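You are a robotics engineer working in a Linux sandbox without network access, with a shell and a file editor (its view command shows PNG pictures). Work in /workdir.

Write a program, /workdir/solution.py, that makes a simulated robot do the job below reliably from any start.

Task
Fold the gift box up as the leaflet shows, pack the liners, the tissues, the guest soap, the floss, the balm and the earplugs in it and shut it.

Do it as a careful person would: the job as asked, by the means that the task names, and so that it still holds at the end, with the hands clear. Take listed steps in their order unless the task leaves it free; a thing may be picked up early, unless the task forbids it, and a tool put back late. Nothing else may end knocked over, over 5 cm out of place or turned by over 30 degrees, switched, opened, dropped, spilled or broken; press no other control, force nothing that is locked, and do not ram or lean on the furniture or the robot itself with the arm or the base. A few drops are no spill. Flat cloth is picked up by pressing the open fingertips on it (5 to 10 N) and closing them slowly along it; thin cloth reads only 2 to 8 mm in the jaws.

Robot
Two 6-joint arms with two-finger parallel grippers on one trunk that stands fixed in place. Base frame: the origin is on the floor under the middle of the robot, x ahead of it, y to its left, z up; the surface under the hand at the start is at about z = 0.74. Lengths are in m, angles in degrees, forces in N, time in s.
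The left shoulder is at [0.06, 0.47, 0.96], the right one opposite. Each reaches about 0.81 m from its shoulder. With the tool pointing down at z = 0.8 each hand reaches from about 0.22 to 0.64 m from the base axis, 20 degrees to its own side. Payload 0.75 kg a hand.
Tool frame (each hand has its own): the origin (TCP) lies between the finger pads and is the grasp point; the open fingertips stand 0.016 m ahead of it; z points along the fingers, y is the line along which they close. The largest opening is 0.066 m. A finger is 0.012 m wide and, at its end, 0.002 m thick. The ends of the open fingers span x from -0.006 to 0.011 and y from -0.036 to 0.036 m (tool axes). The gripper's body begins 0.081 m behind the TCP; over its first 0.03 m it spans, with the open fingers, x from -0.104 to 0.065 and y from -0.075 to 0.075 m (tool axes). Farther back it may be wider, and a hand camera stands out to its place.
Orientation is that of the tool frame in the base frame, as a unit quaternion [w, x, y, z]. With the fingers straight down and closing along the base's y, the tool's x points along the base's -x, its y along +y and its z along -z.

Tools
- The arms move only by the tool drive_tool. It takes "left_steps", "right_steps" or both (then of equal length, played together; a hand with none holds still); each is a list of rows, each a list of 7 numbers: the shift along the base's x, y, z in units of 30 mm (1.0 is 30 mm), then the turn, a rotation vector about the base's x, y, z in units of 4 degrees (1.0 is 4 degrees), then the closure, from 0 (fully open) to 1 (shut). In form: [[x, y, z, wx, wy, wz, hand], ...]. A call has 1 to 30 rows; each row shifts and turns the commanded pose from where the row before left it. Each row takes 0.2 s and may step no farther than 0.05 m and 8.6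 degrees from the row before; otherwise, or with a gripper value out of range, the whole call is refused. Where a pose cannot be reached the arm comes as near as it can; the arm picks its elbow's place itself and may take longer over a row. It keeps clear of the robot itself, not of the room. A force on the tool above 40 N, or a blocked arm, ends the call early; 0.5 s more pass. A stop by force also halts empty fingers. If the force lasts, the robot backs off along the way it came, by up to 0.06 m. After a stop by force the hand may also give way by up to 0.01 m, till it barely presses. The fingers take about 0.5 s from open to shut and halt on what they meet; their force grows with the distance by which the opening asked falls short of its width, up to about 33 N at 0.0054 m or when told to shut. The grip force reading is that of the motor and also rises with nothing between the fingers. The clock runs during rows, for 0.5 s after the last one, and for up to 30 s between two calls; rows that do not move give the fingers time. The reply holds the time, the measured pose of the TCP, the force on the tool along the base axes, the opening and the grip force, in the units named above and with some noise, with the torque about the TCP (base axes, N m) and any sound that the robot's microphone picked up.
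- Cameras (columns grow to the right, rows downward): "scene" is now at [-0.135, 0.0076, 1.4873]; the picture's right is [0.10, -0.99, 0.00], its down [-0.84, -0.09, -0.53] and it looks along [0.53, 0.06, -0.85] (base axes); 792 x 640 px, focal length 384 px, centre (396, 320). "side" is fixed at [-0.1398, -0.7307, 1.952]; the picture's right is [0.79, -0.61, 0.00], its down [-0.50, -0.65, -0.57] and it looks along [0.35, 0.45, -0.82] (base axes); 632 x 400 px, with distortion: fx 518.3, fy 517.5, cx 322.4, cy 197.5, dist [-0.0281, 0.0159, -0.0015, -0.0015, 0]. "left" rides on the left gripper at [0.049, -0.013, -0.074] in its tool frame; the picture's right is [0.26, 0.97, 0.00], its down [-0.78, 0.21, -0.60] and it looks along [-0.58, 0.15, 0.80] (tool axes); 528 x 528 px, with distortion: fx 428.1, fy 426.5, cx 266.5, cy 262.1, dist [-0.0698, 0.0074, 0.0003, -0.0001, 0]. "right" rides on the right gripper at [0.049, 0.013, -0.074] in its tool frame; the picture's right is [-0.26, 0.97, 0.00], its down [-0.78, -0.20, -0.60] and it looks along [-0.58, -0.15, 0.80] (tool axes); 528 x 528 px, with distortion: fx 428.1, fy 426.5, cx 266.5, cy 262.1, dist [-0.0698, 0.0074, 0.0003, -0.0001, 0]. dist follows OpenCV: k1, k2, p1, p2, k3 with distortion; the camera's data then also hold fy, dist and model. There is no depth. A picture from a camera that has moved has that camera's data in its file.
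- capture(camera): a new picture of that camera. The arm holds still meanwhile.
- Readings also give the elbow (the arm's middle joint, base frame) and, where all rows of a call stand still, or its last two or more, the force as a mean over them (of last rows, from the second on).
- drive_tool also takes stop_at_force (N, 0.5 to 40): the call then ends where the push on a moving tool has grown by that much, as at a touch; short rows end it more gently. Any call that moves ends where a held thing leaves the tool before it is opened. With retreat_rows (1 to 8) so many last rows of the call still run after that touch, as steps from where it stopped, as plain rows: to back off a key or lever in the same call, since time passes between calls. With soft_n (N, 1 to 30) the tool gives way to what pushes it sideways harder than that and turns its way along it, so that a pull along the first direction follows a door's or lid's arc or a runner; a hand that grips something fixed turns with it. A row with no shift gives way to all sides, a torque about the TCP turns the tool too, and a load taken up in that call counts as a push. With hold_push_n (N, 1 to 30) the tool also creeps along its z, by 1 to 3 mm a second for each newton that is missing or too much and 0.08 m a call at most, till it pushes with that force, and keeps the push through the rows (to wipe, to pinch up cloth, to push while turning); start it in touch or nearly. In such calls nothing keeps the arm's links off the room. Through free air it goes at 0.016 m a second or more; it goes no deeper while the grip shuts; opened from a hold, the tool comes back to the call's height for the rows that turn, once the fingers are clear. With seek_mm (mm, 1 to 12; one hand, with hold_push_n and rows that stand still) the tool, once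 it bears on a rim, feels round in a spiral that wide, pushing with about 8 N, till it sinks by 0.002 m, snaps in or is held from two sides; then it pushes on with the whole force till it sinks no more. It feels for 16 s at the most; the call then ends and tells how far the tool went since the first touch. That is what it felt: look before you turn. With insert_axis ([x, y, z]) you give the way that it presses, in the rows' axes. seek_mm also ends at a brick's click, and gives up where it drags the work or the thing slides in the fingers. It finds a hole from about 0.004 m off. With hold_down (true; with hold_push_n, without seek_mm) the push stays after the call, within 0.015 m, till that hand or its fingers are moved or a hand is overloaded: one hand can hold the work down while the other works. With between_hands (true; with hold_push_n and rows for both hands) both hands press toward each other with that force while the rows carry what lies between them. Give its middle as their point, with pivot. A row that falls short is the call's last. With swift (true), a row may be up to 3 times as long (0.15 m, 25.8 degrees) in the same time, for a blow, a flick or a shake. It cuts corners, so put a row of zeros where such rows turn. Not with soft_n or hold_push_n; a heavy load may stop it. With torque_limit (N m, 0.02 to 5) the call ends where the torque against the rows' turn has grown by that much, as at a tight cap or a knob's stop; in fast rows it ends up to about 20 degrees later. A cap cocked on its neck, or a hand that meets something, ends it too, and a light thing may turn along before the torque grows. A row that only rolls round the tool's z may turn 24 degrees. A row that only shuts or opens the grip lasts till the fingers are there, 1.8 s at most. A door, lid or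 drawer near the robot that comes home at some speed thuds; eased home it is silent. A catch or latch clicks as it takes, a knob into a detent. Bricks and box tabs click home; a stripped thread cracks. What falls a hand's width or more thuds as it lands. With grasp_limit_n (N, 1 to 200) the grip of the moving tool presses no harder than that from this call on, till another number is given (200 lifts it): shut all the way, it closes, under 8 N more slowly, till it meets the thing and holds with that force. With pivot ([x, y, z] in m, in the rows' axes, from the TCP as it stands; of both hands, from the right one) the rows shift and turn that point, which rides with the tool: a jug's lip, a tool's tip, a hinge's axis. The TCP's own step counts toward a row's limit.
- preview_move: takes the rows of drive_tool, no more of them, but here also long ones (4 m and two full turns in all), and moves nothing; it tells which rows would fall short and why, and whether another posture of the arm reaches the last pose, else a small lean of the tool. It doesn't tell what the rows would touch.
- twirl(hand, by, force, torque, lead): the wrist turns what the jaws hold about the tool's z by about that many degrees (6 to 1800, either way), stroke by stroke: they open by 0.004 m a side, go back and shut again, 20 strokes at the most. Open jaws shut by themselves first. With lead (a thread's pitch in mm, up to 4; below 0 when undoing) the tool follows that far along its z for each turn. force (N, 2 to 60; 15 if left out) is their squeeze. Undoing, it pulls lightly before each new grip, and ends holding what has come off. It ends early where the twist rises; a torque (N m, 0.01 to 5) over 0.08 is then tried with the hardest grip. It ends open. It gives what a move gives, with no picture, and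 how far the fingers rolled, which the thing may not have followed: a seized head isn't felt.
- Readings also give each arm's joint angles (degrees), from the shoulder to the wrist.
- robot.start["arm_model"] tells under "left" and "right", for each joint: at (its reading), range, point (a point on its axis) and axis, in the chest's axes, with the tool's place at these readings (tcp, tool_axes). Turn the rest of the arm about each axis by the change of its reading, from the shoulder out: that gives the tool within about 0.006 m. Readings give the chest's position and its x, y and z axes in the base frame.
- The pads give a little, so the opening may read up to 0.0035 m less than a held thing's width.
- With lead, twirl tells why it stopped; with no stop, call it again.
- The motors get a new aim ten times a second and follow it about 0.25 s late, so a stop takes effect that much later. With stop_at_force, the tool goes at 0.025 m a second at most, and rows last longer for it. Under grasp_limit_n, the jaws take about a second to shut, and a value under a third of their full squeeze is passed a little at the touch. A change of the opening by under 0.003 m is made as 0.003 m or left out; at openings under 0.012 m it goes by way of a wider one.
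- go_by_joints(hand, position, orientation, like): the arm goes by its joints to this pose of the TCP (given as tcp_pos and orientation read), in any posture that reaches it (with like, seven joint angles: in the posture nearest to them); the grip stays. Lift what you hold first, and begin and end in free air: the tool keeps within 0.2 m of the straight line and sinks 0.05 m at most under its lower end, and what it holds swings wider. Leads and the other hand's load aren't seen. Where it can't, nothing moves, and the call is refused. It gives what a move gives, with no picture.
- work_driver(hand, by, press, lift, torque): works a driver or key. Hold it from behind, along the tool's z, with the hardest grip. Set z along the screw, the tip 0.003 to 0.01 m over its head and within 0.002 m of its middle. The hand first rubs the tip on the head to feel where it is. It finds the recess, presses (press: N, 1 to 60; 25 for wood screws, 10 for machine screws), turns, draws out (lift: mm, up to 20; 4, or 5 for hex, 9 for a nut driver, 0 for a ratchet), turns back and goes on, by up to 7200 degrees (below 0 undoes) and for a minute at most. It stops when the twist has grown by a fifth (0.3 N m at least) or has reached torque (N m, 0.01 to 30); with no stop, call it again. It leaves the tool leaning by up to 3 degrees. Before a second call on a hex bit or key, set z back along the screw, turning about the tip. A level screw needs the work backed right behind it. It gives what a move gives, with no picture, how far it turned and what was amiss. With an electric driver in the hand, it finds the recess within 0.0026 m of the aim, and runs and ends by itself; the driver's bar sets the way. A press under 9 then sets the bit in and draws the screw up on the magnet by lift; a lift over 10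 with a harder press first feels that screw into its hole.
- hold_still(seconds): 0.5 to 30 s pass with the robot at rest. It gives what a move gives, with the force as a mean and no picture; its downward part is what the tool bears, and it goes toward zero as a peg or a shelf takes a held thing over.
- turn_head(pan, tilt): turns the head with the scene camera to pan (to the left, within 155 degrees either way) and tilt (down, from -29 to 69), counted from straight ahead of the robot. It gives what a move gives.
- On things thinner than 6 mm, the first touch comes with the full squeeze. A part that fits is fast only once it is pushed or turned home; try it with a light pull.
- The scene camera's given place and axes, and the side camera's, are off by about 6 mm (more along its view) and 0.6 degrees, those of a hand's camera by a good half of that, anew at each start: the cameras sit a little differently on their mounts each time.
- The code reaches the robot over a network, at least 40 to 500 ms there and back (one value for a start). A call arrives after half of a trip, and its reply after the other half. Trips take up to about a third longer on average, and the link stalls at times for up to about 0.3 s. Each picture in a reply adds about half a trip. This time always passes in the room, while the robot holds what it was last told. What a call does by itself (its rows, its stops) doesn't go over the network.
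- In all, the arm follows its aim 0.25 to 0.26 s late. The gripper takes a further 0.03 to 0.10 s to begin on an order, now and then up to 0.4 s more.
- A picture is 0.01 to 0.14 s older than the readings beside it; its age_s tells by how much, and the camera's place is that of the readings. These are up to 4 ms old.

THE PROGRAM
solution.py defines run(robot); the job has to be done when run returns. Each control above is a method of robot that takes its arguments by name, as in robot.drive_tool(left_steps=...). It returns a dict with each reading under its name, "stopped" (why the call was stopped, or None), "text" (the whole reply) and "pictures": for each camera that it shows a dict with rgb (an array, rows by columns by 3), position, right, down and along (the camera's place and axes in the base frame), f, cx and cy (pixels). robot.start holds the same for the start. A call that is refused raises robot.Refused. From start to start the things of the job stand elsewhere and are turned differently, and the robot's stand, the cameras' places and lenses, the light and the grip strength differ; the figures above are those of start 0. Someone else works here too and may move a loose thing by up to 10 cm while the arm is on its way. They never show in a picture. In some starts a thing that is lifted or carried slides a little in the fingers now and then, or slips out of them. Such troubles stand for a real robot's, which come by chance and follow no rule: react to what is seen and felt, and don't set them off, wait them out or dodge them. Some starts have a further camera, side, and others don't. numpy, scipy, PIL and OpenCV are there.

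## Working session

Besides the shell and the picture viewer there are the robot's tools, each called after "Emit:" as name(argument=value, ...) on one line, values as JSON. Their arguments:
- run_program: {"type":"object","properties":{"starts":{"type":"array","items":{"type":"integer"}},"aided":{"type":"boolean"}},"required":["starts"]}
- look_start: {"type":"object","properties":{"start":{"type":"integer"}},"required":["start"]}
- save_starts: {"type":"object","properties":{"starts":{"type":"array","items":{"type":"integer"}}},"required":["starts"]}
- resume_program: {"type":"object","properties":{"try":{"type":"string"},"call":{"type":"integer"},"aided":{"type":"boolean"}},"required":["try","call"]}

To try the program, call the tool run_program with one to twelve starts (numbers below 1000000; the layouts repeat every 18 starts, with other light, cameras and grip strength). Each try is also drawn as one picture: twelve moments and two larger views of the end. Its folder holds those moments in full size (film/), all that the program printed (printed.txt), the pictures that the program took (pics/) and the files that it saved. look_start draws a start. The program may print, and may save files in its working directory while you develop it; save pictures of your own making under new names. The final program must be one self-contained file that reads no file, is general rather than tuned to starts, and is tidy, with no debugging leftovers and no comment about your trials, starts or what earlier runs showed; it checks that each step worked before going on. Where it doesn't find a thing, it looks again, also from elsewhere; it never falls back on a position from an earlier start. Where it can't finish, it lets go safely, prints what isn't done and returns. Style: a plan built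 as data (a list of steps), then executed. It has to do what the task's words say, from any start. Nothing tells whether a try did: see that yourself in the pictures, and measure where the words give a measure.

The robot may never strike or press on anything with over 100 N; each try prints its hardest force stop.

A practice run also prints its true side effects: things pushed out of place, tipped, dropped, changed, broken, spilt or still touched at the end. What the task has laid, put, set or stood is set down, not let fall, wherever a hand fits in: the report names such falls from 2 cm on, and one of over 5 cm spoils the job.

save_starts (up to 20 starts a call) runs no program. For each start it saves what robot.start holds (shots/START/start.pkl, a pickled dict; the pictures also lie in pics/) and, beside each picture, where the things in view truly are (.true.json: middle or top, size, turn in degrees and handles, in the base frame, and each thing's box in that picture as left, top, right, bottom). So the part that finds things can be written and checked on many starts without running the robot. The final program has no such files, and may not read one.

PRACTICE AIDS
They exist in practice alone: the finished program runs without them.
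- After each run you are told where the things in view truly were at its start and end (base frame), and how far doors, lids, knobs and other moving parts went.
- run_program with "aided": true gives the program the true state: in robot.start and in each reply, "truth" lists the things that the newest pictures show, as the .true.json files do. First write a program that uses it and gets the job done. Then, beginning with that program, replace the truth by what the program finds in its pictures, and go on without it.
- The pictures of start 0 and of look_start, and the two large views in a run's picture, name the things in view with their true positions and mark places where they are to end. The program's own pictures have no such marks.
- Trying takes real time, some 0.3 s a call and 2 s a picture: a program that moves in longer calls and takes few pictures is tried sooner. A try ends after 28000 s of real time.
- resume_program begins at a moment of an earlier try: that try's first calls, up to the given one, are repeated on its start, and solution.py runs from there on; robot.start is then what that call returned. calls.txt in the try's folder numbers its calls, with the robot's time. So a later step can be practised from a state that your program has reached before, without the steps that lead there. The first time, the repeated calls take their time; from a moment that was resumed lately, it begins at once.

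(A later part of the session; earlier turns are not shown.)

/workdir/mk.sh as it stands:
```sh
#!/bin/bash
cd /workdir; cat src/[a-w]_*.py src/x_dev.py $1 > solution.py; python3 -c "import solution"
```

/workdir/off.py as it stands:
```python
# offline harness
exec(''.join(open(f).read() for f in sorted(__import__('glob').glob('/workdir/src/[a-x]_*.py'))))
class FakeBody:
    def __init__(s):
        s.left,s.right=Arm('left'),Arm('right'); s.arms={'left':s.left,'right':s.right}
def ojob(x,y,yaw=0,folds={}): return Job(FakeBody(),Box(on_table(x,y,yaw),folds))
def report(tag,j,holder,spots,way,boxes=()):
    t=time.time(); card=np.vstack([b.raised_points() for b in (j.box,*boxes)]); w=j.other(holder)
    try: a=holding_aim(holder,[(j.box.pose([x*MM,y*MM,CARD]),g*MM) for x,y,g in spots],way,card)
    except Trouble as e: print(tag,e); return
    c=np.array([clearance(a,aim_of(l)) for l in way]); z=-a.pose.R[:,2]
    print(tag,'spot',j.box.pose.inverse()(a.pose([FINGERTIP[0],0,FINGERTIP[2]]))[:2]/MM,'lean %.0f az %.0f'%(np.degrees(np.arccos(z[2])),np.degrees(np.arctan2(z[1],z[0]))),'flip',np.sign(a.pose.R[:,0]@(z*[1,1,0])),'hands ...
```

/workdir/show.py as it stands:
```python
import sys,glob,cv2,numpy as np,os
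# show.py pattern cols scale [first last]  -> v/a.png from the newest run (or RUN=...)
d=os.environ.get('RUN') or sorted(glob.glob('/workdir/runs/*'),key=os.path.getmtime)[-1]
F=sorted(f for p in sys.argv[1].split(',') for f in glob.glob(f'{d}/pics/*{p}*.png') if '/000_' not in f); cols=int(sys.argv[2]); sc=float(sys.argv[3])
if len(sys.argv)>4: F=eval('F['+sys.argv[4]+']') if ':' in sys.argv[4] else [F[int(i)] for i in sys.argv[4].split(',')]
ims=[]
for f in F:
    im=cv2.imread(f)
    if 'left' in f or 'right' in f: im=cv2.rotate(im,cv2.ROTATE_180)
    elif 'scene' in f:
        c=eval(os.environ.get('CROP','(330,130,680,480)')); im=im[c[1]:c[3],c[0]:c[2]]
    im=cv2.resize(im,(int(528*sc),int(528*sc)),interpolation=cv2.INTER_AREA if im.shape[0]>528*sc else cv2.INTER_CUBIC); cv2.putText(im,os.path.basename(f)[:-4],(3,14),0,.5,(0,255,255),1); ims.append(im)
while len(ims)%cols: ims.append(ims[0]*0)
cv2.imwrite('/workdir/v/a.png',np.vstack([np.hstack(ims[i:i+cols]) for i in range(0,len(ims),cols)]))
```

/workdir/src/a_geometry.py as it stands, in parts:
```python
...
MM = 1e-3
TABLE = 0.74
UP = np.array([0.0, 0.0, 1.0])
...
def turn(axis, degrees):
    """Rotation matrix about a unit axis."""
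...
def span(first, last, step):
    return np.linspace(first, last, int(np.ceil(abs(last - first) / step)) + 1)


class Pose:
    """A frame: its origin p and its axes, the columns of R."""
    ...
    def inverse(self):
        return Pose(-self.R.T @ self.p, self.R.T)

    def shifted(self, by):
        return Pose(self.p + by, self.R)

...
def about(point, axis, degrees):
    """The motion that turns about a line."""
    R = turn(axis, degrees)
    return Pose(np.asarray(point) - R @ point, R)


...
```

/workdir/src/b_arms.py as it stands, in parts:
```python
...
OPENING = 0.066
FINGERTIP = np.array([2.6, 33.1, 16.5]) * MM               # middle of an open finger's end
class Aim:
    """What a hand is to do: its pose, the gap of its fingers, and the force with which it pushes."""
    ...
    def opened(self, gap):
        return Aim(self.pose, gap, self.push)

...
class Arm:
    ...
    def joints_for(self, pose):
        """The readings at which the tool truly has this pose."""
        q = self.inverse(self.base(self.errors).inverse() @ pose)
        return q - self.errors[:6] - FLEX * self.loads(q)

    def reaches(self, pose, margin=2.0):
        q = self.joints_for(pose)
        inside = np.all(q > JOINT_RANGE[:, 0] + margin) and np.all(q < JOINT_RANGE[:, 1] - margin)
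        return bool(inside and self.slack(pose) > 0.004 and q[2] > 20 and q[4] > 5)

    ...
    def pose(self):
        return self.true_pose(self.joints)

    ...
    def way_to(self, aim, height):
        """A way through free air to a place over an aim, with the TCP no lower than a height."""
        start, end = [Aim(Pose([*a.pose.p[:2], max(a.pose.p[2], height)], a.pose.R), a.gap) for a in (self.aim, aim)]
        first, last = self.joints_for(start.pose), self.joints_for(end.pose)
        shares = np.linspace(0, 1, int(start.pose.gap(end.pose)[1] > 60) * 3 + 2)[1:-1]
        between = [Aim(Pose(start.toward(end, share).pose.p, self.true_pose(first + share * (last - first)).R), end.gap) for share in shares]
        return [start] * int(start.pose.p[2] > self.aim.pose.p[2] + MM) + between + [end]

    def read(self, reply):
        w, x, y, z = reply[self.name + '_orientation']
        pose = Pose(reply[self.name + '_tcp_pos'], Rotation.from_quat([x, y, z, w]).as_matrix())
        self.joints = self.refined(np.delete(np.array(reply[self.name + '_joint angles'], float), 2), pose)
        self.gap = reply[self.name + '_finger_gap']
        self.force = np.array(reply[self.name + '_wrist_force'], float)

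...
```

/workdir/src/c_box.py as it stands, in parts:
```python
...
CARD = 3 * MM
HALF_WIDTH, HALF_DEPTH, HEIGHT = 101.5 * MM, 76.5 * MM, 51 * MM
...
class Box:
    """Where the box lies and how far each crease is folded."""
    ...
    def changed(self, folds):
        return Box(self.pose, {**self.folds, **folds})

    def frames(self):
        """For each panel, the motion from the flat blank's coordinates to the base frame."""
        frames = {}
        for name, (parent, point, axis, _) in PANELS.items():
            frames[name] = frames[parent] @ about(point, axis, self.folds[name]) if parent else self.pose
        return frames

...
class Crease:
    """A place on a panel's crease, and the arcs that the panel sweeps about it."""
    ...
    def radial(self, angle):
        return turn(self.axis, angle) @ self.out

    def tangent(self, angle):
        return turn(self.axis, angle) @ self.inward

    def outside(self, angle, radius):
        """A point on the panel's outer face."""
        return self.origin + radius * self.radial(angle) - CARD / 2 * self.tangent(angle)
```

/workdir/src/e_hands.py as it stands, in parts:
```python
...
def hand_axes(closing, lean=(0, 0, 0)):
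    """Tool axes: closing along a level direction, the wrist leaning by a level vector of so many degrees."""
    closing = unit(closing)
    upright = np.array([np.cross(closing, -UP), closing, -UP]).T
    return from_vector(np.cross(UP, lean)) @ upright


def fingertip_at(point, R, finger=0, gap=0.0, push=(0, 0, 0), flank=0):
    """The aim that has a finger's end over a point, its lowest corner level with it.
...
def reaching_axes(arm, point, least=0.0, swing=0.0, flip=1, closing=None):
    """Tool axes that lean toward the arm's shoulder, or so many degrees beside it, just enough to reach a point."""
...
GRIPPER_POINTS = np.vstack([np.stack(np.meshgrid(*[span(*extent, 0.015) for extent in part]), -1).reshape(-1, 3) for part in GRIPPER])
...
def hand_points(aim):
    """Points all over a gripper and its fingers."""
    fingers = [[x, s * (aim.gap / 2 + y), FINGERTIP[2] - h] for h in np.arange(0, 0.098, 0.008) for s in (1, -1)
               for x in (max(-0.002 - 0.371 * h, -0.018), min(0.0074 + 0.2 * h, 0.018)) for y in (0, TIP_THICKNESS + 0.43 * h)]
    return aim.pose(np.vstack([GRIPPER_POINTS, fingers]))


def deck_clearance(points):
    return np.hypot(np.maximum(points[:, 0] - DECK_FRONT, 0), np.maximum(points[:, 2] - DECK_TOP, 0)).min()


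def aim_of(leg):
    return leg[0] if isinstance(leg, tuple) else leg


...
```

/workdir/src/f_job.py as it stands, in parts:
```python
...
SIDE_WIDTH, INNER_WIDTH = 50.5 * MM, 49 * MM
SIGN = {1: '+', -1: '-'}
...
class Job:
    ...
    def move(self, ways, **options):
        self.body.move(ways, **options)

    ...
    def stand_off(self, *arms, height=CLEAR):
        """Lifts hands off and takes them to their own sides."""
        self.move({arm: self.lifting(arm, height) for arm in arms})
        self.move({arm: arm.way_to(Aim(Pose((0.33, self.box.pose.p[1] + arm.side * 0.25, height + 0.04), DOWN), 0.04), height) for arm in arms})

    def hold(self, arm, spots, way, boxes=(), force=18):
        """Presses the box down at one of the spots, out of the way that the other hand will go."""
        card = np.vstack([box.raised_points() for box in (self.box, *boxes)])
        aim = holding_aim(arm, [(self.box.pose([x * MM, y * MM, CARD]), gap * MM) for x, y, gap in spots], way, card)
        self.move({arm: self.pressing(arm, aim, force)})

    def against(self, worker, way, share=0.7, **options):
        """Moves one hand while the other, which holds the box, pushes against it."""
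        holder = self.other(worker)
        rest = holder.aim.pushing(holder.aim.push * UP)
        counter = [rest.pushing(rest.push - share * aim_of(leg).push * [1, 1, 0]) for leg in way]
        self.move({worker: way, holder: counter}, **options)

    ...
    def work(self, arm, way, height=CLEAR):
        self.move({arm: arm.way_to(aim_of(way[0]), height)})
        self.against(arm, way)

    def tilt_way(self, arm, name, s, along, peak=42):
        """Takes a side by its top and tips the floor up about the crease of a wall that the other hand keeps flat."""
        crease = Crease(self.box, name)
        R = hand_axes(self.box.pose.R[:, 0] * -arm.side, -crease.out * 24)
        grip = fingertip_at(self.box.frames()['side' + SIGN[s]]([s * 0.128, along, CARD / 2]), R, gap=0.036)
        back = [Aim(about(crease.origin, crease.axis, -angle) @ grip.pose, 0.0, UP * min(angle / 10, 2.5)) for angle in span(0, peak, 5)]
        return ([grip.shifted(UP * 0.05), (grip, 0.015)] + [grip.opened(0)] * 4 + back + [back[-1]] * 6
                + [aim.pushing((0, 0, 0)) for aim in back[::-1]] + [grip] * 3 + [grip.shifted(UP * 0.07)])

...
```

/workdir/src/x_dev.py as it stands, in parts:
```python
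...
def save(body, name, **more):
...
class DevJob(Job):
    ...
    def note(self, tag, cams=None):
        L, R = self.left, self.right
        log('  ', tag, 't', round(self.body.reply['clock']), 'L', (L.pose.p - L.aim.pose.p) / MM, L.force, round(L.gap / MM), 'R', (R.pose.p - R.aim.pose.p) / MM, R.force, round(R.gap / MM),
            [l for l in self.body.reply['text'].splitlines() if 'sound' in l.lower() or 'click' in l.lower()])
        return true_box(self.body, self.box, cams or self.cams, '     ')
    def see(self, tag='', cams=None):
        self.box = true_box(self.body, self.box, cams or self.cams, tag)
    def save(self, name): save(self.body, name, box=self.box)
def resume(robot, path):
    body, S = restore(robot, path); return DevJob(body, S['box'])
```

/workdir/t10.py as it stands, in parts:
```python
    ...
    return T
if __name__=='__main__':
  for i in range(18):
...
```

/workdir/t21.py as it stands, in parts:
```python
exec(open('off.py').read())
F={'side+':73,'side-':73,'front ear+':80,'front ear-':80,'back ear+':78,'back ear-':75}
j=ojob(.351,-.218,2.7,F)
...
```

View /workdir/v/a.png

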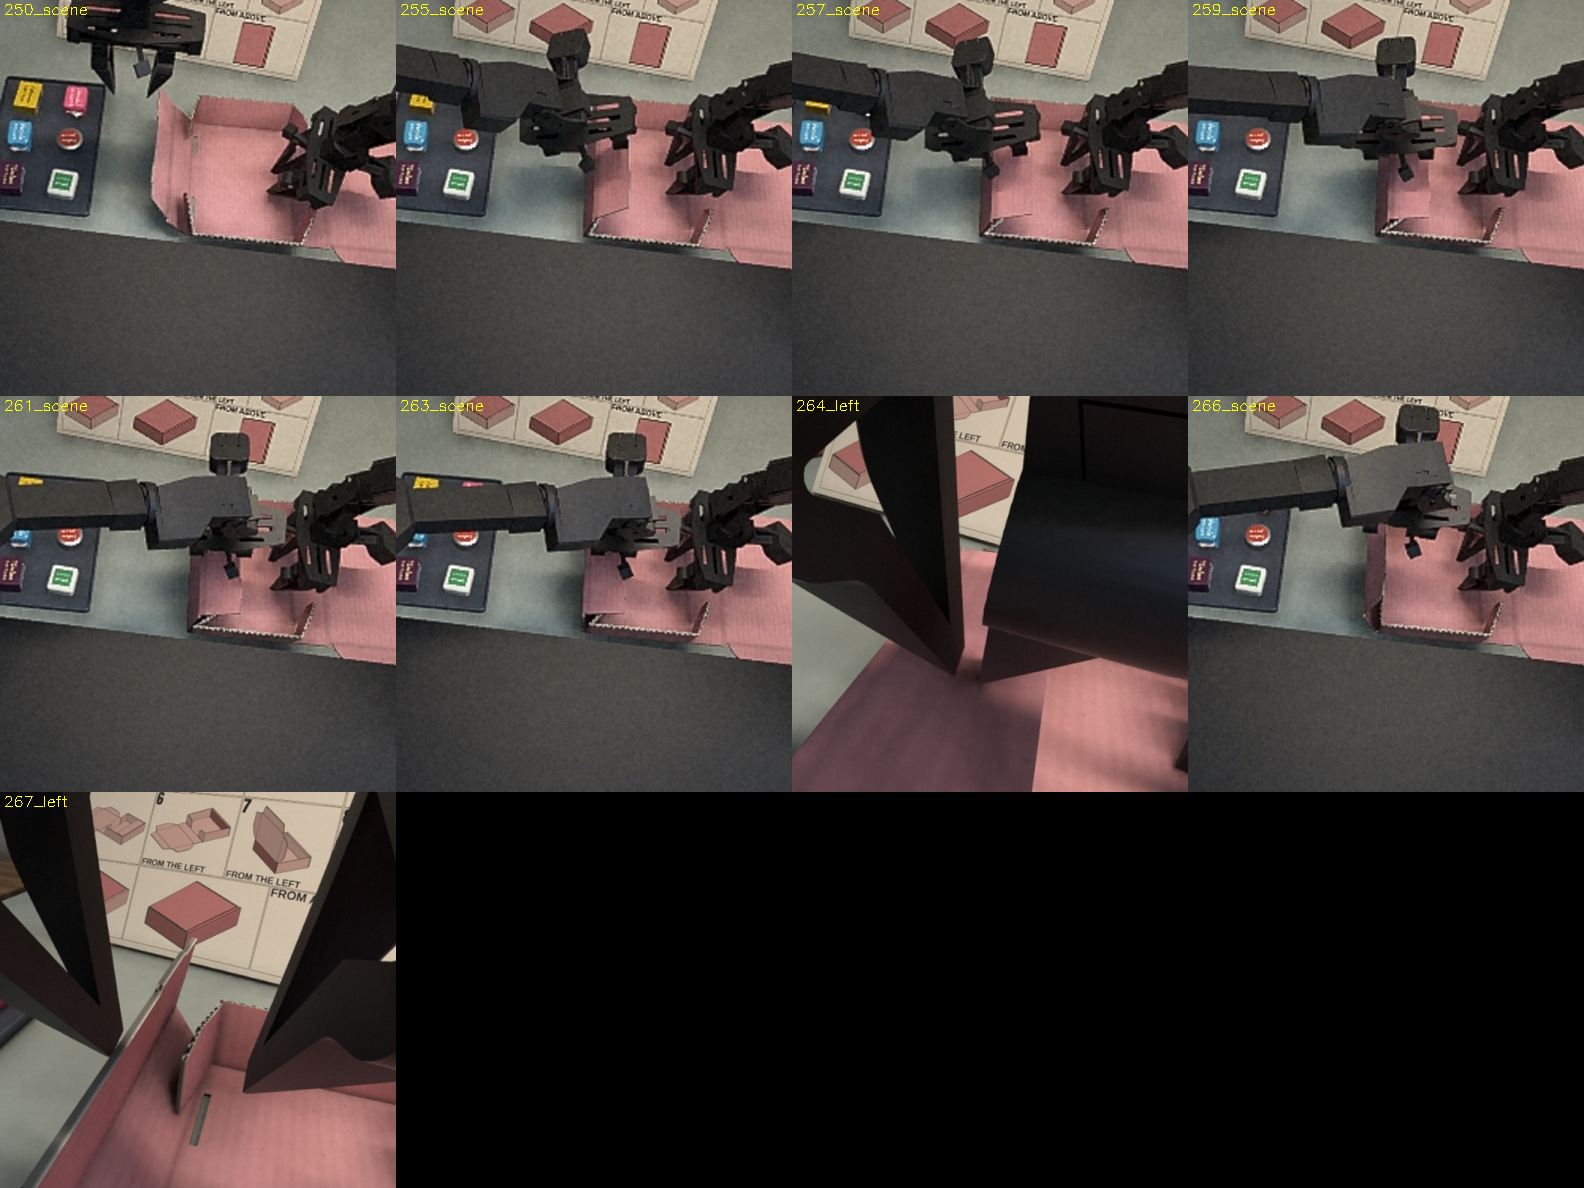

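```bash
cd /workdir; python3 - <<'E'
s=open('src/f_job.py').read()
i=s.index('    def tilt_way')
s=s[:i]+'''    def across(self, crease):
        """The box's axis that runs across a crease, and which finger is the outer one when they close along it."""
        closing = self.box.pose.R @ np.round(np.abs(self.box.pose.R.T @ crease.out))
        return closing, np.sign(closing @ crease.out)

    def pry_ways(self, name, width, along, peak, push, lift, roll=0.2):
        """The ways to press a finger's pad against a flat panel's edge, and to flick the panel up by it."""
        crease = Crease(self.box, name, along)
        closing, finger = self.across(crease)

        def at(angle, beyond=0.0, radial=0.0, down=0.0):
            force = -radial * crease.radial(angle) + min(angle / 25, 1) * lift * crease.tangent(angle) - down * UP
            return fingertip_at(crease.outside(angle, width + beyond), hand_axes(closing, crease.out * (3 - roll * angle)), finger, 0.055, force)

        touch = [at(0, 6 * MM).shifted(UP * 0.03), (at(0, 6 * MM).shifted(UP * 0.01), 0.02), (at(0, 6 * MM, down=4), 0.004),
                 (at(0, 0, 3, 4), 0.003), at(0, 0, push, 4)]
        flick = ([at(0, 0, push, 4)] * 2 + [at(angle, 0, push) for angle in span(0, peak, np.degrees(7 * MM / width))]
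                 + [at(peak, 0, push), at(peak * 0.83, 0, push), at(peak * 0.67, 0, push / 2), at(peak * 0.55, 0, 1), at(peak * 0.42, 10 * MM)])
        return touch, flick + [flick[-1].shifted(UP * 0.04)]

    def pry(self, arm, name, touch, flick):
        out = Crease(self.box, name).out
        self.work(arm, touch)
        miss = out * (out @ (arm.pose.p - arm.aim.pose.p))
        self.against(arm, [aim.shifted(miss) for aim in flick])

    def side_way(self, s, peak=158):
        """Takes a side by its raised edge and bends it well over, so that it springs back to nearly upright."""
        name = 'side' + SIGN[s]
        crease, first = Crease(self.box, name, -0.02), self.box.folds[name]

        def at(angle, beyond=0.0, firm=True):
            R = hand_axes(self.box.pose.R[:, 0], crease.out * np.interp(angle, [40, 90], [2, 13]))
            if angle < 80:
                point = crease.outside(angle, SIDE_WIDTH + beyond) - 11 * MM * UP
                point[2] = max(point[2], TABLE + MM)
            else:
                point = crease.outside(angle, SIDE_WIDTH - 11 * MM)
            force = np.interp(angle, [0, 90], [2, 4.5]) * crease.tangent(angle) - np.interp(angle, [30, 70], [4, 0]) * crease.radial(angle)
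            return fingertip_at(point, R, s, np.interp(angle, [70, 120], [0.055, 0.02]), force * firm)

        start = at(first, 8 * MM, False)
        return ([start.shifted(UP * 0.04), (start, 0.01), (at(first), 0.004)] + [at(angle) for angle in span(first, peak, 7)] + [at(peak)] * 8
                + [at(angle, 0, False) for angle in span(peak, 62, 15)] + [at(62, 0, False).shifted(UP * 0.07)])

    def front_state(self, front, rolled):
        inner = np.interp(rolled, [0, 20, 80, 180], [0, 9, 14, 90])
        return self.box.changed({'front': front, 'rim': rolled - inner, 'inner': inner})

    def raise_front_way(self, peak=84):
        """Takes the front wall by the raised far edge of the inner wall and stands it up."""
        first, rolled = self.box.folds['front'], self.box.folds['rim'] + self.box.folds['inner']
        forward = self.box.pose.R[:, 1]

        def at(front, bend, beyond=0.0, firm=True):
            state = self.front_state(front, rolled + bend)
            crease, slope, inner = Crease(state, 'inner'), front + rolled + bend, state.folds['inner']
            point = crease.outside(inner, INNER_WIDTH + beyond) - 14 * MM * UP
            point[2] = max(point[2], TABLE + MM)
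            force = np.interp(slope, [20, 100], [1, 2]) * crease.tangent(inner) - np.interp(slope, [30, 70], [1.5, 0]) * crease.radial(inner)
            R = reaching_axes(self.left, point, np.interp(slope, [30, 90], [6, 22]), closing=forward)
            return fingertip_at(point, R, 1, 0.055, force * firm)

        start = at(first, 0, 10 * MM, False)
        last = at(40, 0, 10 * MM, False)
        return ([start.shifted(UP * 0.04), (start, 0.01)] + [at(front, min(front - first, 20)) for front in span(first, peak, 5)] + [at(peak, 20)] * 5
                + [at(front, 0, 0, False) for front in span(peak, 45, 12)] + [last, last.shifted(UP * 0.04)])

    def curl_way(self, slope=158, low=22):
        """Grips the inner wall and rolls it over while keeping the front wall low, so that the top stays curled."""
        first, rolled = self.box.folds['front'], self.box.folds['rim'] + self.box.folds['inner']
        forward = self.box.pose.R[:, 1]

        def at(front, slope, gap=0.0, back=0.0, force=0.0):
            state = self.front_state(front, max(slope - front, 0))
            point = state.frames()['inner']([0, 0.158 + back, CARD / 2])
            R = hand_axes(forward, forward * min(90 - slope, 32))
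            return Aim(Pose(point - R @ (FINGERTIP * [1, 0, 1]), R), gap, -UP * force)

        start, rest = first + rolled, (first - 12, first + 58)
        rolling = [at(np.interp(s, [start, 100, slope], [first, first - 8, low]), s, force=np.interp(s, [start, 100], [0, 3])) for s in span(start, slope, 6.4)]
        return ([at(first, start, 0.045, 0.045), (at(first, start, 0.045), 0.015)] + rolling[:1] * 4 + rolling + rolling[-1:] * 5
                + [at(*rest)] * 2 + [at(*rest, 0.04)] * 3 + [at(*rest, 0.04, 0.05)])

    def lock_way(self):
        """Stands the front wall up with one finger, presses the curled inner wall down over the ears with the other,
        and squeezes the two together."""
        first, rolled = self.box.folds['front'], self.box.folds['rim'] + self.box.folds['inner']
        forward, across = self.box.pose.R[:, 1], self.box.pose.R[:, 0]

        def at(front, rolled, lean, wider=0.0, force=0.0):
            state = self.front_state(front, rolled)
            point = Crease(state, 'inner').outside(state.folds['inner'], 0.033)
            R = hand_axes(forward, forward * lean - across * np.interp(lean, [0, 25], [20, 8]))
            corner = Crease(state, 'front').outside(front, HEIGHT)
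            return fingertip_at(point - wider / 2 * R[:, 1], R, -1, np.clip((corner - point) @ R[:, 1] + wider, 0, OPENING), -UP * force)

        lean = min(48, 90 - first - 0.25 * (rolled - 70))
        start = at(first, rolled, lean, 0.024)
        keys = np.array([[first, rolled, lean, 0.004, 0], [74, rolled + 8, 33, 0, 0], [78, 102, 18, 0, 4], [84, 140, 6, 0, 5], [90, 180, 0, 0, 3]])
        way = [at(*(a + share * (b - a))) for a, b in zip(keys, keys[1:]) for share in span(0, 1, 1 / 6)[1:]]
        return [start.shifted(-start.pose.R[:, 2] * 0.04), (start, 0.015)] + way + [way[-1].opened(0)] * 5
'''
open('src/f_job.py','w').write(s)
E
cat > t23.py <<'E'
exec(open('off.py').read())
F={'side+':75,'side-':75,'front ear+':76,'front ear-':76,'back ear+':72,'back ear-':72}
def show(j,arm,way):
    for l in way:
        a=aim_of(l); P=hand_points(a); z=-(j.box.pose.R.T@a.pose.R[:,2])
        print(j.box.pose.inverse()(a.pose([[FINGERTIP[0],s*a.gap/2,FINGERTIP[2]] for s in (-1,1)]))[:,1:].ravel()/MM, round(a.gap/MM),'lean %.0f'%np.degrees(np.arctan2(z[1],z[2])),'low',round((P[:len(GRIPPER_POINTS),2].min()-TABLE)/MM),'deck',round(deck_clearance(P)/MM), arm.reaches(a.pose), arm.joints_for(a.pose))
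if __name__=='__main__':
    j=ojob(.354,-.215,4,F); t,f=j.pry_ways('front',.1058,-.02,36,5,1.2,0.); show(j,j.left,t+f); report('pry',j,j.right,[(0,-20,60)],t+f)
    j=ojob(.354,-.215,4,{**F,'front':12}); w=j.raise_front_way(); show(j,j.left,w[::3]); report('raise',j,j.right,[(0,-20,60),(0,-45,50)],w)
    j=ojob(.354,-.215,4,{**F,'front':45,'rim':2}); w=j.curl_way(); show(j,j.right,w)
    j=ojob(.335,-.13,0,{**F,'front':38,'rim':62,'inner':10}); w=j.lock_way(); show(j,j.left,w); report('lock',j,j.right,[(0,-45,50),(0,-55,35)],w)
E
python3 t23.py
```

```text
[133.4  33.  188.3  30.1] 55 lean 3 low 108 deck 80 True [62.8 59.1 45.4  1.2 72.7 66.4]
[133.4  13.  188.3  10.1] 55 lean 3 low 88 deck 78 True [62.8 60.9 45.7  1.3 70.6 66.4]
[133.4   3.  188.3   0.1] 55 lean 3 low 78 deck 78 True [62.8 61.9 45.8  1.3 69.6 66.4]
[127.4   3.  182.3   0.1] 55 lean 3 low 78 deck 79 True [63.  63.7 42.1  1.2 71.4 66.6]
[127.4   3.  182.3   0.1] 55 lean 3 low 78 deck 79 True [63.  63.7 42.1  1.2 71.4 66.6]
[127.4   3.  182.3   0.1] 55 lean 3 low 78 deck 79 True [63.  63.7 42.1  1.2 71.4 66.6]
[127.4   3.  182.3   0.1] 55 lean 3 low 78 deck 79 True [63.  63.7 42.1  1.2 71.4 66.6]
[127.4   3.  182.3   0.1] 55 lean 3 low 78 deck 79 True [63.  63.7 42.1  1.2 71.4 66.6]
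[127.3   9.6 182.2   6.8] 55 lean 3 low 85 deck 79 True [63.  63.1 42.   1.2 72.1 66.7]
[126.7  16.3 181.7  13.4] 55 lean 3 low 92 deck 79 True [63.  62.7 41.6  1.2 73.  66.7]
[125.8  22.8 180.7  20. ] 55 lean 3 low 98 deck 79 True [63.1 62.4 40.8  1.2 74.  66.8]
[124.4  29.3 179.3  26.5] 55 lean 3 low 105 deck 80 True [63.1 62.3 39.7  1.2 75.2 66.8]
[122.7  35.8 177.6  32.9] 55 lean 3 low 111 deck 81 True [63.2 62.5 38.2  1.2 76.6 66.9]
[120.5  42.  175.4  39.2] 55 lean 3 low 117 deck 83 True [63.3 62.9 36.2  1.2 78.2 67.1]
[117.9  48.2 172.9  45.3] 55 lean 3 low 124 deck 85 True [63.4 63.5 33.7  1.2 80.  67.2]
[115.   54.1 169.9  51.3] 55 lean 3 low 130 deck 87 True [63.5 64.6 30.4  1.2 82.2 67.3]
[111.7  59.9 166.6  57. ] 55 lean 3 low 135 deck 90 True [63.6 66.4 25.8  1.2 85.1 67.5]
[108.1  65.5 163.   62.6] 55 lean 3 low 141 deck 93 False [63.7 69.8 17.7  1.1 89.6 67.8]
[108.1  65.5 163.   62.6] 55 lean 3 low 141 deck 93 False [63.7 69.8 17.7  1.1 89.6 67.8]
[114.1  55.9 169.   53. ] 55 lean 3 low 131 deck 88 True [63.5 65.1 29.1  1.2 83.  67.4]
[118.8  46.3 173.7  43.5] 55 lean 3 low 122 deck 84 True [63.3 63.3 34.5  1.2 79.4 67.2]
[121.6  38.9 176.6  36. ] 55 lean 3 low 114 deck 82 True [63.2 62.6 37.3  1.2 77.3 67. ]
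[133.8  33.2 188.7  30.4] 55 lean 3 low 109 deck 80 True [62.8 59.  45.6  1.2 72.6 66.4]
[133.8  73.2 188.7  70.4] 55 lean 3 low 149 deck 96 True [62.8 56.2 43.4  1.2 77.7 66.5]
pry spot [  0. -20.] lean 12 az -141 flip 1.0 hands/deck [36 78] card 22 unreach [17, 18] 24 0.1s
[135.3  55.7 190.1  50.5] 55 lean 5 low 126 deck 100 True [61.4 55.7 48.2 -0.1 70.2 65.4]
[122.1  26.5 176.9  21.2] 55 lean 5 low 96 deck 95 True [61.9 62.  41.4 -0.1 70.6 66. ]
[102.7  65.4 156.8  55.4] 55 lean 10 low 127 deck 99 True [62.7 58.6 41.5 -0.2 68.4 66.8]
[ 83.6  87.4 136.9  73.9] 55 lean 14 low 142 deck 105 True [63.4 58.8 37.9 -0.2 67.7 67.5]
[ 61.4 103.2 113.8  86.4] 55 lean 18 low 152 deck 110 True [64.2 61.8 30.  -0.3 68.7 68.3]
[ 37.2 113.2  88.3  92.8] 55 lean 22 low 155 deck 111 False [65.  70.9 11.4 -0.3 74.1 69. ]
[ 21.4 117.7  70.8  93.6] 55 lean 26 low 151 deck 109 False [65.5 71.4 11.4 -0.4 69.1 69.6]
[ 21.4 117.7  70.8  93.6] 55 lean 26 low 151 deck 109 False [65.5 71.4 11.4 -0.4 69.1 69.6]
[ 53.9 105.6 106.7  90. ] 55 lean 17 low 157 deck 114 False [64.4 70.7 11.4 -0.2 79.9 68.4]
[ 98.1  70.6 152.4  61.9] 55 lean 9 low 134 deck 103 True [62.9 62.2 33.1 -0.2 74.7 66.9]
raise spot [ -0. -45.] lean 24 az -115 flip -1.0 hands/deck [33 79] card 25 unreach [14, 15, 16, 17, 18, 19, 20, 21, 22, 23, 24, 25] 30 0.2s
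[145.  104.6 183.2  80.8] 45 lean 32 low 136 deck 108 False [ 62.5  68.5  21.2 -18.2 117.3  54.1]
[114.3  71.7 152.5  47.9] 45 lean 32 low 103 deck 99 True [ 60.9  58.4  47.7 -17.2 101.1  57.7]
[133.4  59.8 133.4  59.8] 0 lean 32 low 103 deck 99 True [ 60.9  58.4  47.7 -17.2 101.1  57.7]
[133.4  59.8 133.4  59.8] 0 lean 32 low 103 deck 99 True [ 60.9  58.4  47.7 -17.2 101.1  57.7]
[133.4  59.8 133.4  59.8] 0 lean 32 low 103 deck 99 True [ 60.9  58.4  47.7 -17.2 101.1  57.7]
[133.4  59.8 133.4  59.8] 0 lean 32 low 103 deck 99 True [ 60.9  58.4  47.7 -17.2 101.1  57.7]
[133.4  59.8 133.4  59.8] 0 lean 32 low 103 deck 99 True [ 60.9  58.4  47.7 -17.2 101.1  57.7]
[131.7  61.2 131.7  61.2] 0 lean 32 low 104 deck 100 True [ 60.8  57.9  48.5 -17.2 100.9  57.7]
[129.8  62.3 129.8  62.3] 0 lean 31 low 108 deck 100 True [ 60.5  56.   51.4 -16.6  98.6  57.8]
[127.6  63.2 127.6  63.2] 0 lean 24 low 121 deck 103 True [ 59.2  50.3  60.4 -13.7  89.9  57.7]
[125.1  63.9 125.1  63.9] 0 lean 18 low 129 deck 106 True [ 57.7  45.2  68.4 -10.9  81.6  56.7]
[122.5  64.2 122.5  64.2] 0 lean 12 low 135 deck 108 True [56.  40.7 75.6 -7.8 73.5 54.9]
[119.8  64.2 119.8  64.2] 0 lean 6 low 139 deck 111 True [54.2 36.8 82.2 -4.2 65.7 52.1]
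[117.1  63.9 117.1  63.9] 0 lean -0 low 142 deck 113 True [52.2 33.4 88.3  0.1 58.2 48.1]
[114.3  63.2 114.3  63.2] 0 lean -6 low 138 deck 115 True [50.  30.6 93.9  5.7 51.1 42.6]
[111.7  61.9 111.7  61.9] 0 lean -12 low 132 deck 114 True [47.6 28.4 99.1 12.9 44.5 35. ]
[109.3  60.1 109.3  60.1] 0 lean -19 low 125 deck 112 True [ 45.1  26.9 103.8  22.6  39.   24.8]
[107.2  57.8 107.2  57.8] 0 lean -25 low 115 deck 111 True [ 42.6  26.2 107.9  35.   34.9  11.5]
[105.5  55.4 105.5  55.4] 0 lean -31 low 100 deck 110 True [ 40.   26.2 111.5  49.8  33.1  -4.4]
[104.   52.7 104.   52.7] 0 lean -37 low 85 deck 109 True [ 37.4  27.  114.5  65.1  33.8 -21.1]
[102.6  49.8 102.6  49.8] 0 lean -43 low 69 deck 109 True [ 34.9  28.7 116.9  78.5  37.  -36.2]
[101.4  46.6 101.4  46.6] 0 lean -49 low 53 deck 109 True [ 32.6  31.1 118.6  88.9  42.  -48.5]
[100.4  43.2 100.4  43.2] 0 lean -56 low 36 deck 109 True [ 30.4  34.2 119.6  96.3  48.2 -58. ]
[99.6 39.7 99.6 39.7] 0 lean -62 low 20 deck 109 True [ 28.5  38.  119.9 101.4  55.1 -65.2]
[98.9 36.  98.9 36. ] 0 lean -68 low 3 deck 109 True [ 26.9  42.3 119.4 104.7  62.2 -70.8]
[98.9 36.  98.9 36. ] 0 lean -68 low 3 deck 109 True [ 26.9  42.3 119.4 104.7  62.2 -70.8]
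[98.9 36.  98.9 36. ] 0 lean -68 low 3 deck 109 True [ 26.9  42.3 119.4 104.7  62.2 -70.8]
[98.9 36.  98.9 36. ] 0 lean -68 low 3 deck 109 True [ 26.9  42.3 119.4 104.7  62.2 -70.8]
[98.9 36.  98.9 36. ] 0 lean -68 low 3 deck 109 True [ 26.9  42.3 119.4 104.7  62.2 -70.8]
[98.9 36.  98.9 36. ] 0 lean -68 low 3 deck 109 True [ 26.9  42.3 119.4 104.7  62.2 -70.8]
[113.1  59.5 113.1  59.5] 0 lean -13 low 129 deck 113 True [47.6 28.7 99.2 13.6 43.8 34.4]
[113.1  59.5 113.1  59.5] 0 lean -13 low 129 deck 113 True [47.6 28.7 99.2 13.6 43.8 34.4]
[ 93.7  55.  132.6  64. ] 40 lean -13 low 129 deck 113 True [47.6 28.7 99.2 13.6 43.8 34.4]
[ 93.7  55.  132.6  64. ] 40 lean -13 low 129 deck 113 True [47.6 28.7 99.2 13.6 43.8 34.4]
[ 93.7  55.  132.6  64. ] 40 lean -13 low 129 deck 113 True [47.6 28.7 99.2 13.6 43.8 34.4]
[ 82.4 103.7 121.4 112.7] 40 lean -13 low 178 deck 137 True [46.5 22.3 99.  12.4 50.4 35.2]
[127.1 106.3 167.8  61.3] 61 lean 48 low 90 deck 82 True [ 49.8  27.6 112.9 101.4  23.1 -43.2]
[ 97.5  79.9 138.2  34.9] 61 lean 48 low 64 deck 82 True [ 52.   34.6 106.3 104.7  21.9 -45. ]
[ 96.1  74.5 125.2  45.1] 41 lean 46 low 71 deck 83 True [ 53.1  34.5 103.6  93.2  19.1 -32.6]
[ 88.   75.6 118.6  47.2] 42 lean 43 low 78 deck 84 True [ 54.3  34.9 100.7  78.6  17.5 -17.3]
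[ 79.8  75.7 111.7  48.6] 42 lean 41 low 84 deck 85 True [55.4 35.5 97.5 62.5 17.2 -0.5]
[ 71.8  74.9 104.7  49.2] 42 lean 38 low 89 deck 85 True [56.5 36.5 94.1 47.3 18.2 15.2]
[63.9 73.1 97.6 49.2] 41 lean 36 low 93 deck 85 True [57.6 37.7 90.4 34.8 20.5 28.2]
[56.4 70.5 90.4 48.4] 41 lean 33 low 97 deck 85 True [58.6 39.3 86.5 25.3 23.5 38.1]
[54.6 68.3 89.5 47.8] 41 lean 31 low 100 deck 85 True [59.2 40.1 84.  18.9 26.5 44.4]
[53.  66.  88.7 47.1] 40 lean 28 low 103 deck 85 True [59.8 41.1 81.4 14.  29.8 49.4]
[51.6 63.6 87.9 46.3] 40 lean 26 low 104 deck 85 True [60.3 42.2 78.6 10.  33.3 53.3]
[50.3 61.2 87.2 45.6] 40 lean 23 low 104 deck 84 True [61.2 43.2 76.3  5.3 36.1 57.6]
[49.2 58.9 86.6 45. ] 40 lean 21 low 103 deck 82 True [62.2 44.2 74.   0.9 38.8 61.6]
[48.4 56.5 86.  44.3] 40 lean 18 low 102 deck 80 True [63.1 45.4 71.6 -2.9 41.8 64.9]
[47.4 52.2 84.6 41.7] 39 lean 16 low 99 deck 78 True [63.9 46.7 69.4 -5.7 44.2 67.3]
[47.1 48.  83.5 39. ] 38 lean 14 low 96 deck 76 True [64.6 48.  67.2 -8.1 46.6 69.3]
[47.2 43.9 82.5 36.5] 36 lean 12 low 93 deck 74 True [ 65.3  49.4  65.  -10.4  49.   71. ]
[47.9 40.  81.8 34.1] 34 lean 10 low 90 deck 72 True [ 66.   50.8  62.8 -12.5  51.5  72.5]
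[49.1 36.3 81.2 31.8] 32 lean 8 low 87 deck 70 True [ 66.7  52.2  60.6 -14.4  54.1  73.8]
[50.7 32.8 80.9 29.7] 30 lean 6 low 84 deck 67 True [ 67.3  53.6  58.4 -16.1  56.6  74.8]
[52.9 29.6 80.2 27.2] 27 lean 5 low 82 deck 66 True [ 67.6  54.4  57.5 -17.   57.7  75.4]
[55.5 26.7 79.6 25.1] 24 lean 4 low 79 deck 64 True [ 67.9  55.1  56.7 -17.8  58.7  75.9]
[58.4 24.3 79.1 23.3] 21 lean 3 low 77 deck 62 True [ 68.1  55.7  55.9 -18.7  59.8  76.3]
[61.6 22.5 78.7 21.9] 17 lean 2 low 75 deck 61 True [ 68.4  56.3  55.1 -19.5  60.9  76.8]
[65.  21.2 78.3 21. ] 13 lean 1 low 74 deck 60 True [ 68.6  56.8  54.4 -20.3  62.   77.1]
[68.5 20.4 78.  20.4] 9 lean -0 low 73 deck 59 True [ 68.9  57.3  53.7 -21.   63.1  77.5]
[73.2 20.4 73.2 20.4] 0 lean -0 low 73 deck 59 True [ 68.9  57.3  53.7 -21.   63.1  77.5]
[73.2 20.4 73.2 20.4] 0 lean -0 low 73 deck 59 True [ 68.9  57.3  53.7 -21.   63.1  77.5]
[73.2 20.4 73.2 20.4] 0 lean -0 low 73 deck 59 True [ 68.9  57.3  53.7 -21.   63.1  77.5]
[73.2 20.4 73.2 20.4] 0 lean -0 low 73 deck 59 True [ 68.9  57.3  53.7 -21.   63.1  77.5]
[73.2 20.4 73.2 20.4] 0 lean -0 low 73 deck 59 True [ 68.9  57.3  53.7 -21.   63.1  77.5]
lock spot [  0. -45.] lean 36 az -118 flip -1.0 hands/deck [27 43] card 10 unreach [] 31 0.2s
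```

```bash
cd /workdir; python3 - <<'E'
s=open('src/f_job.py').read()
i=s.index('    def raise_front_way'); k=s.index('    def curl_way')
s=s[:i]+'''    def tilt_ways(self, arm, name, s, along, peak=72, lean=45):
        """Takes a side by its top and tips the floor up about the crease of a wall that the other hand keeps flat.
        The first way ends where the crease is slack again, the second lays the box down."""
        crease = Crease(self.box, name)
        R = hand_axes(self.box.pose.R[:, 0] * -arm.side, -crease.out * lean)
        upright = self.box.changed({'side' + SIGN[s]: 88})
        grip = fingertip_at(upright.frames()['side' + SIGN[s]]([s * 0.126, along, CARD / 2]), R, gap=0.04)

        def at(angle, force=0.0):
            return Aim(about(crease.origin, crease.axis, -angle) @ grip.pose, 0.0, force * (turn(crease.axis, -angle) @ UP))

        rest = 0.5 * peak
        return ([grip.shifted(UP * 0.05), (grip, 0.015)] + [at(0)] * 4 + [at(angle, min(angle / 10, 2)) for angle in span(0, peak, 5)]
                + [at(peak, 2)] * 6 + [at(angle) for angle in span(peak, rest, 6)],
                [at(angle) for angle in span(rest, 0, 5)] + [grip] * 3 + [grip.shifted(UP * 0.07)])

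'''+s[k:]
s=s.replace('def curl_way(self, slope=158, low=22)','def curl_way(self, slope=146, low=22)')
open('src/f_job.py','w').write(s)
E
cat > t24.py <<'E'
exec(open('t23.py').read().split("if __name__")[0])
j=ojob(.354,-.215,4,F); a,b=j.tilt_ways(j.right,'front',1,-.045); show(j,j.right,a[::3])
cr=Crease(j.box,'front')
boxes=[Box(about(cr.origin,cr.axis,-t)@j.box.pose,{**F,'front':t}) for t in (25,50,72)]
report('tilt',j,j.left,[(0,102,50),(0,106,35)],a,boxes)
E
python3 t24.py
cat > exp.py <<'E'
def run(robot):
    j=resume(robot,'029_start16/ears'); L,R=j.left,j.right
    j.cams=('scene',)
    a,b=j.tilt_ways(R,'front',1,-.045); cr=Crease(j.box,'front')
    boxes=[Box(about(cr.origin,cr.axis,-t)@j.box.pose,{**j.box.folds,'front':t}) for t in (25,50,72)]
    j.hold(L,[(0,102,50),(0,106,35)],a,boxes); j.work(R,a[:-7]); j.note('tilted'); j.against(R,a[-7:]); j.stand_off(L); j.move({R:b}); j.stand_off(R); j.see('tilt',('scene','right')); j.save('tilt')
    w=j.curl_way(); j.move({R:R.way_to(aim_of(w[0]),TABLE+.13)}); j.move({R:w[:14]}); j.note('gripped'); j.move({R:w[14:-6]}); j.note('curled'); j.move({R:w[-6:]}); j.stand_off(R,height=TABLE+.14); j.see('curl',('scene','right')); j.save('curl')
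E
./mk.sh exp.py
```

```text
[-45.   79.4 -45.   79.4] 40 lean -45 low 73 deck 214 True [  8.7  31.1 104.8  57.5  56.8  56. ]
[-45.   29.4 -45.   29.4] 0 lean -45 low 23 deck 209 True [  8.7  38.2 104.3  61.5  53.4  49. ]
[-45.   29.4 -45.   29.4] 0 lean -45 low 23 deck 209 True [  8.7  38.2 104.3  61.5  53.4  49. ]
[-34.2  58.7 -34.2  58.7] 0 lean -31 low 88 deck 212 True [ 15.9  30.4 102.6  41.9  48.4  73.1]
[-16.5  84.5 -16.5  84.5] 0 lean -16 low 148 deck 220 True [24.5 27.6 96.1 19.4 52.1 99.1]
[  7. 105.   7. 105.] 0 lean -2 low 183 deck 228 True [ 33.2  30.2  85.    1.8  63.9 118.5]
[ 34.9 119.   34.9 119. ] 0 lean 13 low 182 deck 228 True [ 41.2  38.1  69.  -10.2  80.7 129.5]
[ 65.5 125.7  65.5 125.7] 0 lean 27 low 167 deck 221 True [ 47.7  52.4  44.5 -19.6 101.8 132.9]
[ 65.5 125.7  65.5 125.7] 0 lean 27 low 167 deck 221 True [ 47.7  52.4  44.5 -19.6 101.8 132.9]
[ 65.5 125.7  65.5 125.7] 0 lean 27 low 167 deck 221 True [ 47.7  52.4  44.5 -19.6 101.8 132.9]
[ 39.9 120.7  39.9 120.7] 0 lean 15 low 180 deck 227 True [ 42.4  40.   65.7 -11.8  83.9 130.6]
[  4.9 103.5   4.9 103.5] 0 lean -3 low 182 deck 228 True [ 32.5  29.8  86.1   3.   62.6 117.2]
tilt spot [  0. 106.] lean 36 az 101 flip -1.0 hands/deck [44 74] card 18 unreach [] 35 0.2s
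```

```bash
cd /workdir; sed -i "s/'front',1,-.045/'front',1,-.01/" exp.py t24.py; python3 t24.py | tail -6; ./mk.sh exp.py
```

```text
[76.3 92.4 76.3 92.4] 0 lean 27 low 134 deck 206 True [ 48.5  56.7  42.6 -19.2  99.8 134.4]
[76.3 92.4 76.3 92.4] 0 lean 27 low 134 deck 206 True [ 48.5  56.7  42.6 -19.2  99.8 134.4]
[76.3 92.4 76.3 92.4] 0 lean 27 low 134 deck 206 True [ 48.5  56.7  42.6 -19.2  99.8 134.4]
[57.4 90.4 57.4 90.4] 0 lean 15 low 150 deck 212 True [ 43.8  44.5  63.4 -11.6  82.  132.4]
[30.9 80.1 30.9 80.1] 0 lean -3 low 158 deck 216 True [ 35.2  34.1  83.5   2.9  60.9 119.9]
tilt spot [  0. 106.] lean 19 az 146 flip -1.0 hands/deck [23 31] card 8 unreach [] 35 0.2s
```

Emit:
resume_program(try="029_start16", call=182, aided=true)

```text
start 16: the program crashed; ended at 513 s after 16 calls; force stops 0; side effects: none; picture: runs/032_start16/film.png
truly, at the start (base frame, m): gift box middle [0.339, -0.138, 0.741], turned -178.0 degrees; liners middle [0.446, 0.136, 0.757], turned -178.0 degrees; gift box inside top [0.339, -0.139, 0.743], turned -178.0 degrees; tissues middle [0.365, 0.212, 0.757], turned -174.0 degrees; guest soap middle [0.444, 0.214, 0.754], turned 178.0 degrees; floss middle [0.29, 0.132, 0.752], turned 87.0 degrees; balm middle [0.368, 0.134, 0.753], turned 102.0 degrees; earplugs middle [0.288, 0.21, 0.756], turned -176.0 degrees; gift box front wall middle [0.336, -0.036, 0.741], turned to -0.0 degrees (shut 90.0, open 0.0); gift box wall top middle [0.336, -0.008, 0.741], turned to -0.0 degrees (shut 90.0, open 0.0); gift box inner wall middle [0.335, 0.02, 0.741], turned to -0.0 degrees (shut 90.0, open 0.0); gift box left front ear middle [0.463, -0.032, 0.741], turned to -0.0 degrees (shut 90.0, open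 0.0); goods tray middle [0.367, 0.173, 0.746], turned 92.0 degrees; gift box right front ear middle [0.21, -0.039, 0.741], turned to -0.0 degrees (shut 90.0, open 0.0); gift box left side middle [0.466, -0.134, 0.741], turned to 0.0 degrees (shut 90.0, open 0.0); gift box right side middle [0.213, -0.141, 0.741], turned to 0.0 degrees (shut 90.0, open 0.0)
truly, at the end (base frame, m): gift box middle [0.358, -0.215, 0.742], turned -175.0 degrees; liners middle [0.446, 0.136, 0.757], turned -178.0 degrees; gift box inside top [0.358, -0.217, 0.743], turned -175.0 degrees; tissues middle [0.365, 0.212, 0.757], turned -174.0 degrees; guest soap middle [0.444, 0.214, 0.754], turned 178.0 degrees; floss middle [0.29, 0.132, 0.752], turned 87.0 degrees; balm middle [0.368, 0.134, 0.753], turned 102.0 degrees; earplugs middle [0.288, 0.21, 0.756], turned -176.0 degrees; gift box inner wall middle [0.344, -0.07, 0.785], turned to 0.0 degrees (shut 90.0, open 0.0); gift box wall top middle [0.347, -0.094, 0.77], turned to 1.0 degrees (shut 90.0, open 0.0); gift box front wall middle [0.349, -0.118, 0.755], turned to 31.8 degrees (shut 90.0, open 0.0); gift box right front ear middle [0.269, -0.142, 0.774], turned to 74.3 degrees (shut 90.0, open 0.0); gift box left front ear middle [0.429, -0.129, 0.772], turned to 78.6 degrees (shut 90.0, open 0.0); gift box right side middle [0.25, -0.225, 0.766], turned to 72.8 degrees (shut 90.0, open 0.0); gift box left side middle [0.464, -0.205, 0.766], turned to 78.1 degrees (shut 90.0, open 0.0); goods tray middle [0.367, 0.173, 0.746], turned 92.0 degrees
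truly, parts that move: gift box front wall turns from 90 (shut) to 0 (open) degrees: -0 at the start, -0.2 to 68.3 on the way, 31.8 at the end; gift box wall top turns from 90 (shut) to 0 (open) degrees: -0 at the start, -0.1 to 1 on the way, 1 at the end; gift box inner wall turns from 90 (shut) to 0 (open) degrees: -0 at the start, -0 to 0.2 on the way, 0 at the end; gift box left front ear turns from 90 (shut) to 0 (open) degrees: -0 at the start, -0.1 to 128.8 on the way, 78.6 at the end; gift box right front ear turns from 90 (shut) to 0 (open) degrees: -0 at the start, -1 to 141 on the way, 74.3 at the end; gift box left side turns from 90 (shut) to 0 (open) degrees: 0 at the start, 0 to 88.7 on the way, 78.1 at the end; gift box right side turns from 90 (shut) to 0 (open) degrees: 0 at the start, 0 to 76.1 on the way, 72.8 at the end; gift box right back ear turns from 90 (shut) to 0 (open) degrees: 71.2 at the start, 71 to 71.2 on the way, 71 at the end
Traceback (most recent call last):
  File "solution.py", line 1078, in run
    w=j.curl_way(); j.move({R:R.way_to(aim_of(w[0]),TABLE+.13)}); j.move({R:w[:14]}); j.note('gripped'); j.move({R:w[14:-6]}); j.note('curled'); j.move({R:w[-6:]}); j.stand_off(R,height=TABLE+.14); j.see('curl',('scene','right')); j.save('curl')
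                    ~~~~~~^^^^^^^^^^^^^^^^^^^^^^^^^^^^^^^^^^^^^^
  File "solution.py", line 1061, in move
    self.body.move(ways, **o)
    ~~~~~~~~~~~~~~^^^^^^^^^^^
  File "solution.py", line 330, in move
    raise Trouble('an arm was stopped: ' + str(reply['stopped'] or short[0]))
<run_path>.Trouble: an arm was stopped: right hand out of reach, approached as far as the arm can: row 12 (row 12: the arm would meet the other arm; short by 0.019 m and 1.0 degrees)
```

```bash
cd /workdir; ./lg; CROP='(360,150,660,450)' python3 show.py scene,right 4 0.7
```

```text
   tilted t 488 L [ 0.2 -1.6 -1.4] [-1.3  2.3 18.5] 35 R [-2.1  4.8  3.5] [-16.1 -16.    1.1] 2 []
      call 188 box [ 351.3 -167. ] 3.7 tilt 68 {'front': 68.3, 'rim': 1.0, 'side+': 88.3, 'back ear+': 77.5, 'front ear+': 87.7, 'front ear-': 113.1, 'side-': 73.6}
tilt call 197 box [ 358.2 -215. ] 5.4 tilt 0 {'rim': 1.0, 'front': 31.8, 'back ear-': 71.0}
saved tilt at call 197
   CLOSE hands/deck [  0 118] at [0 0] of 1
   UNREACHABLE right [0]
```

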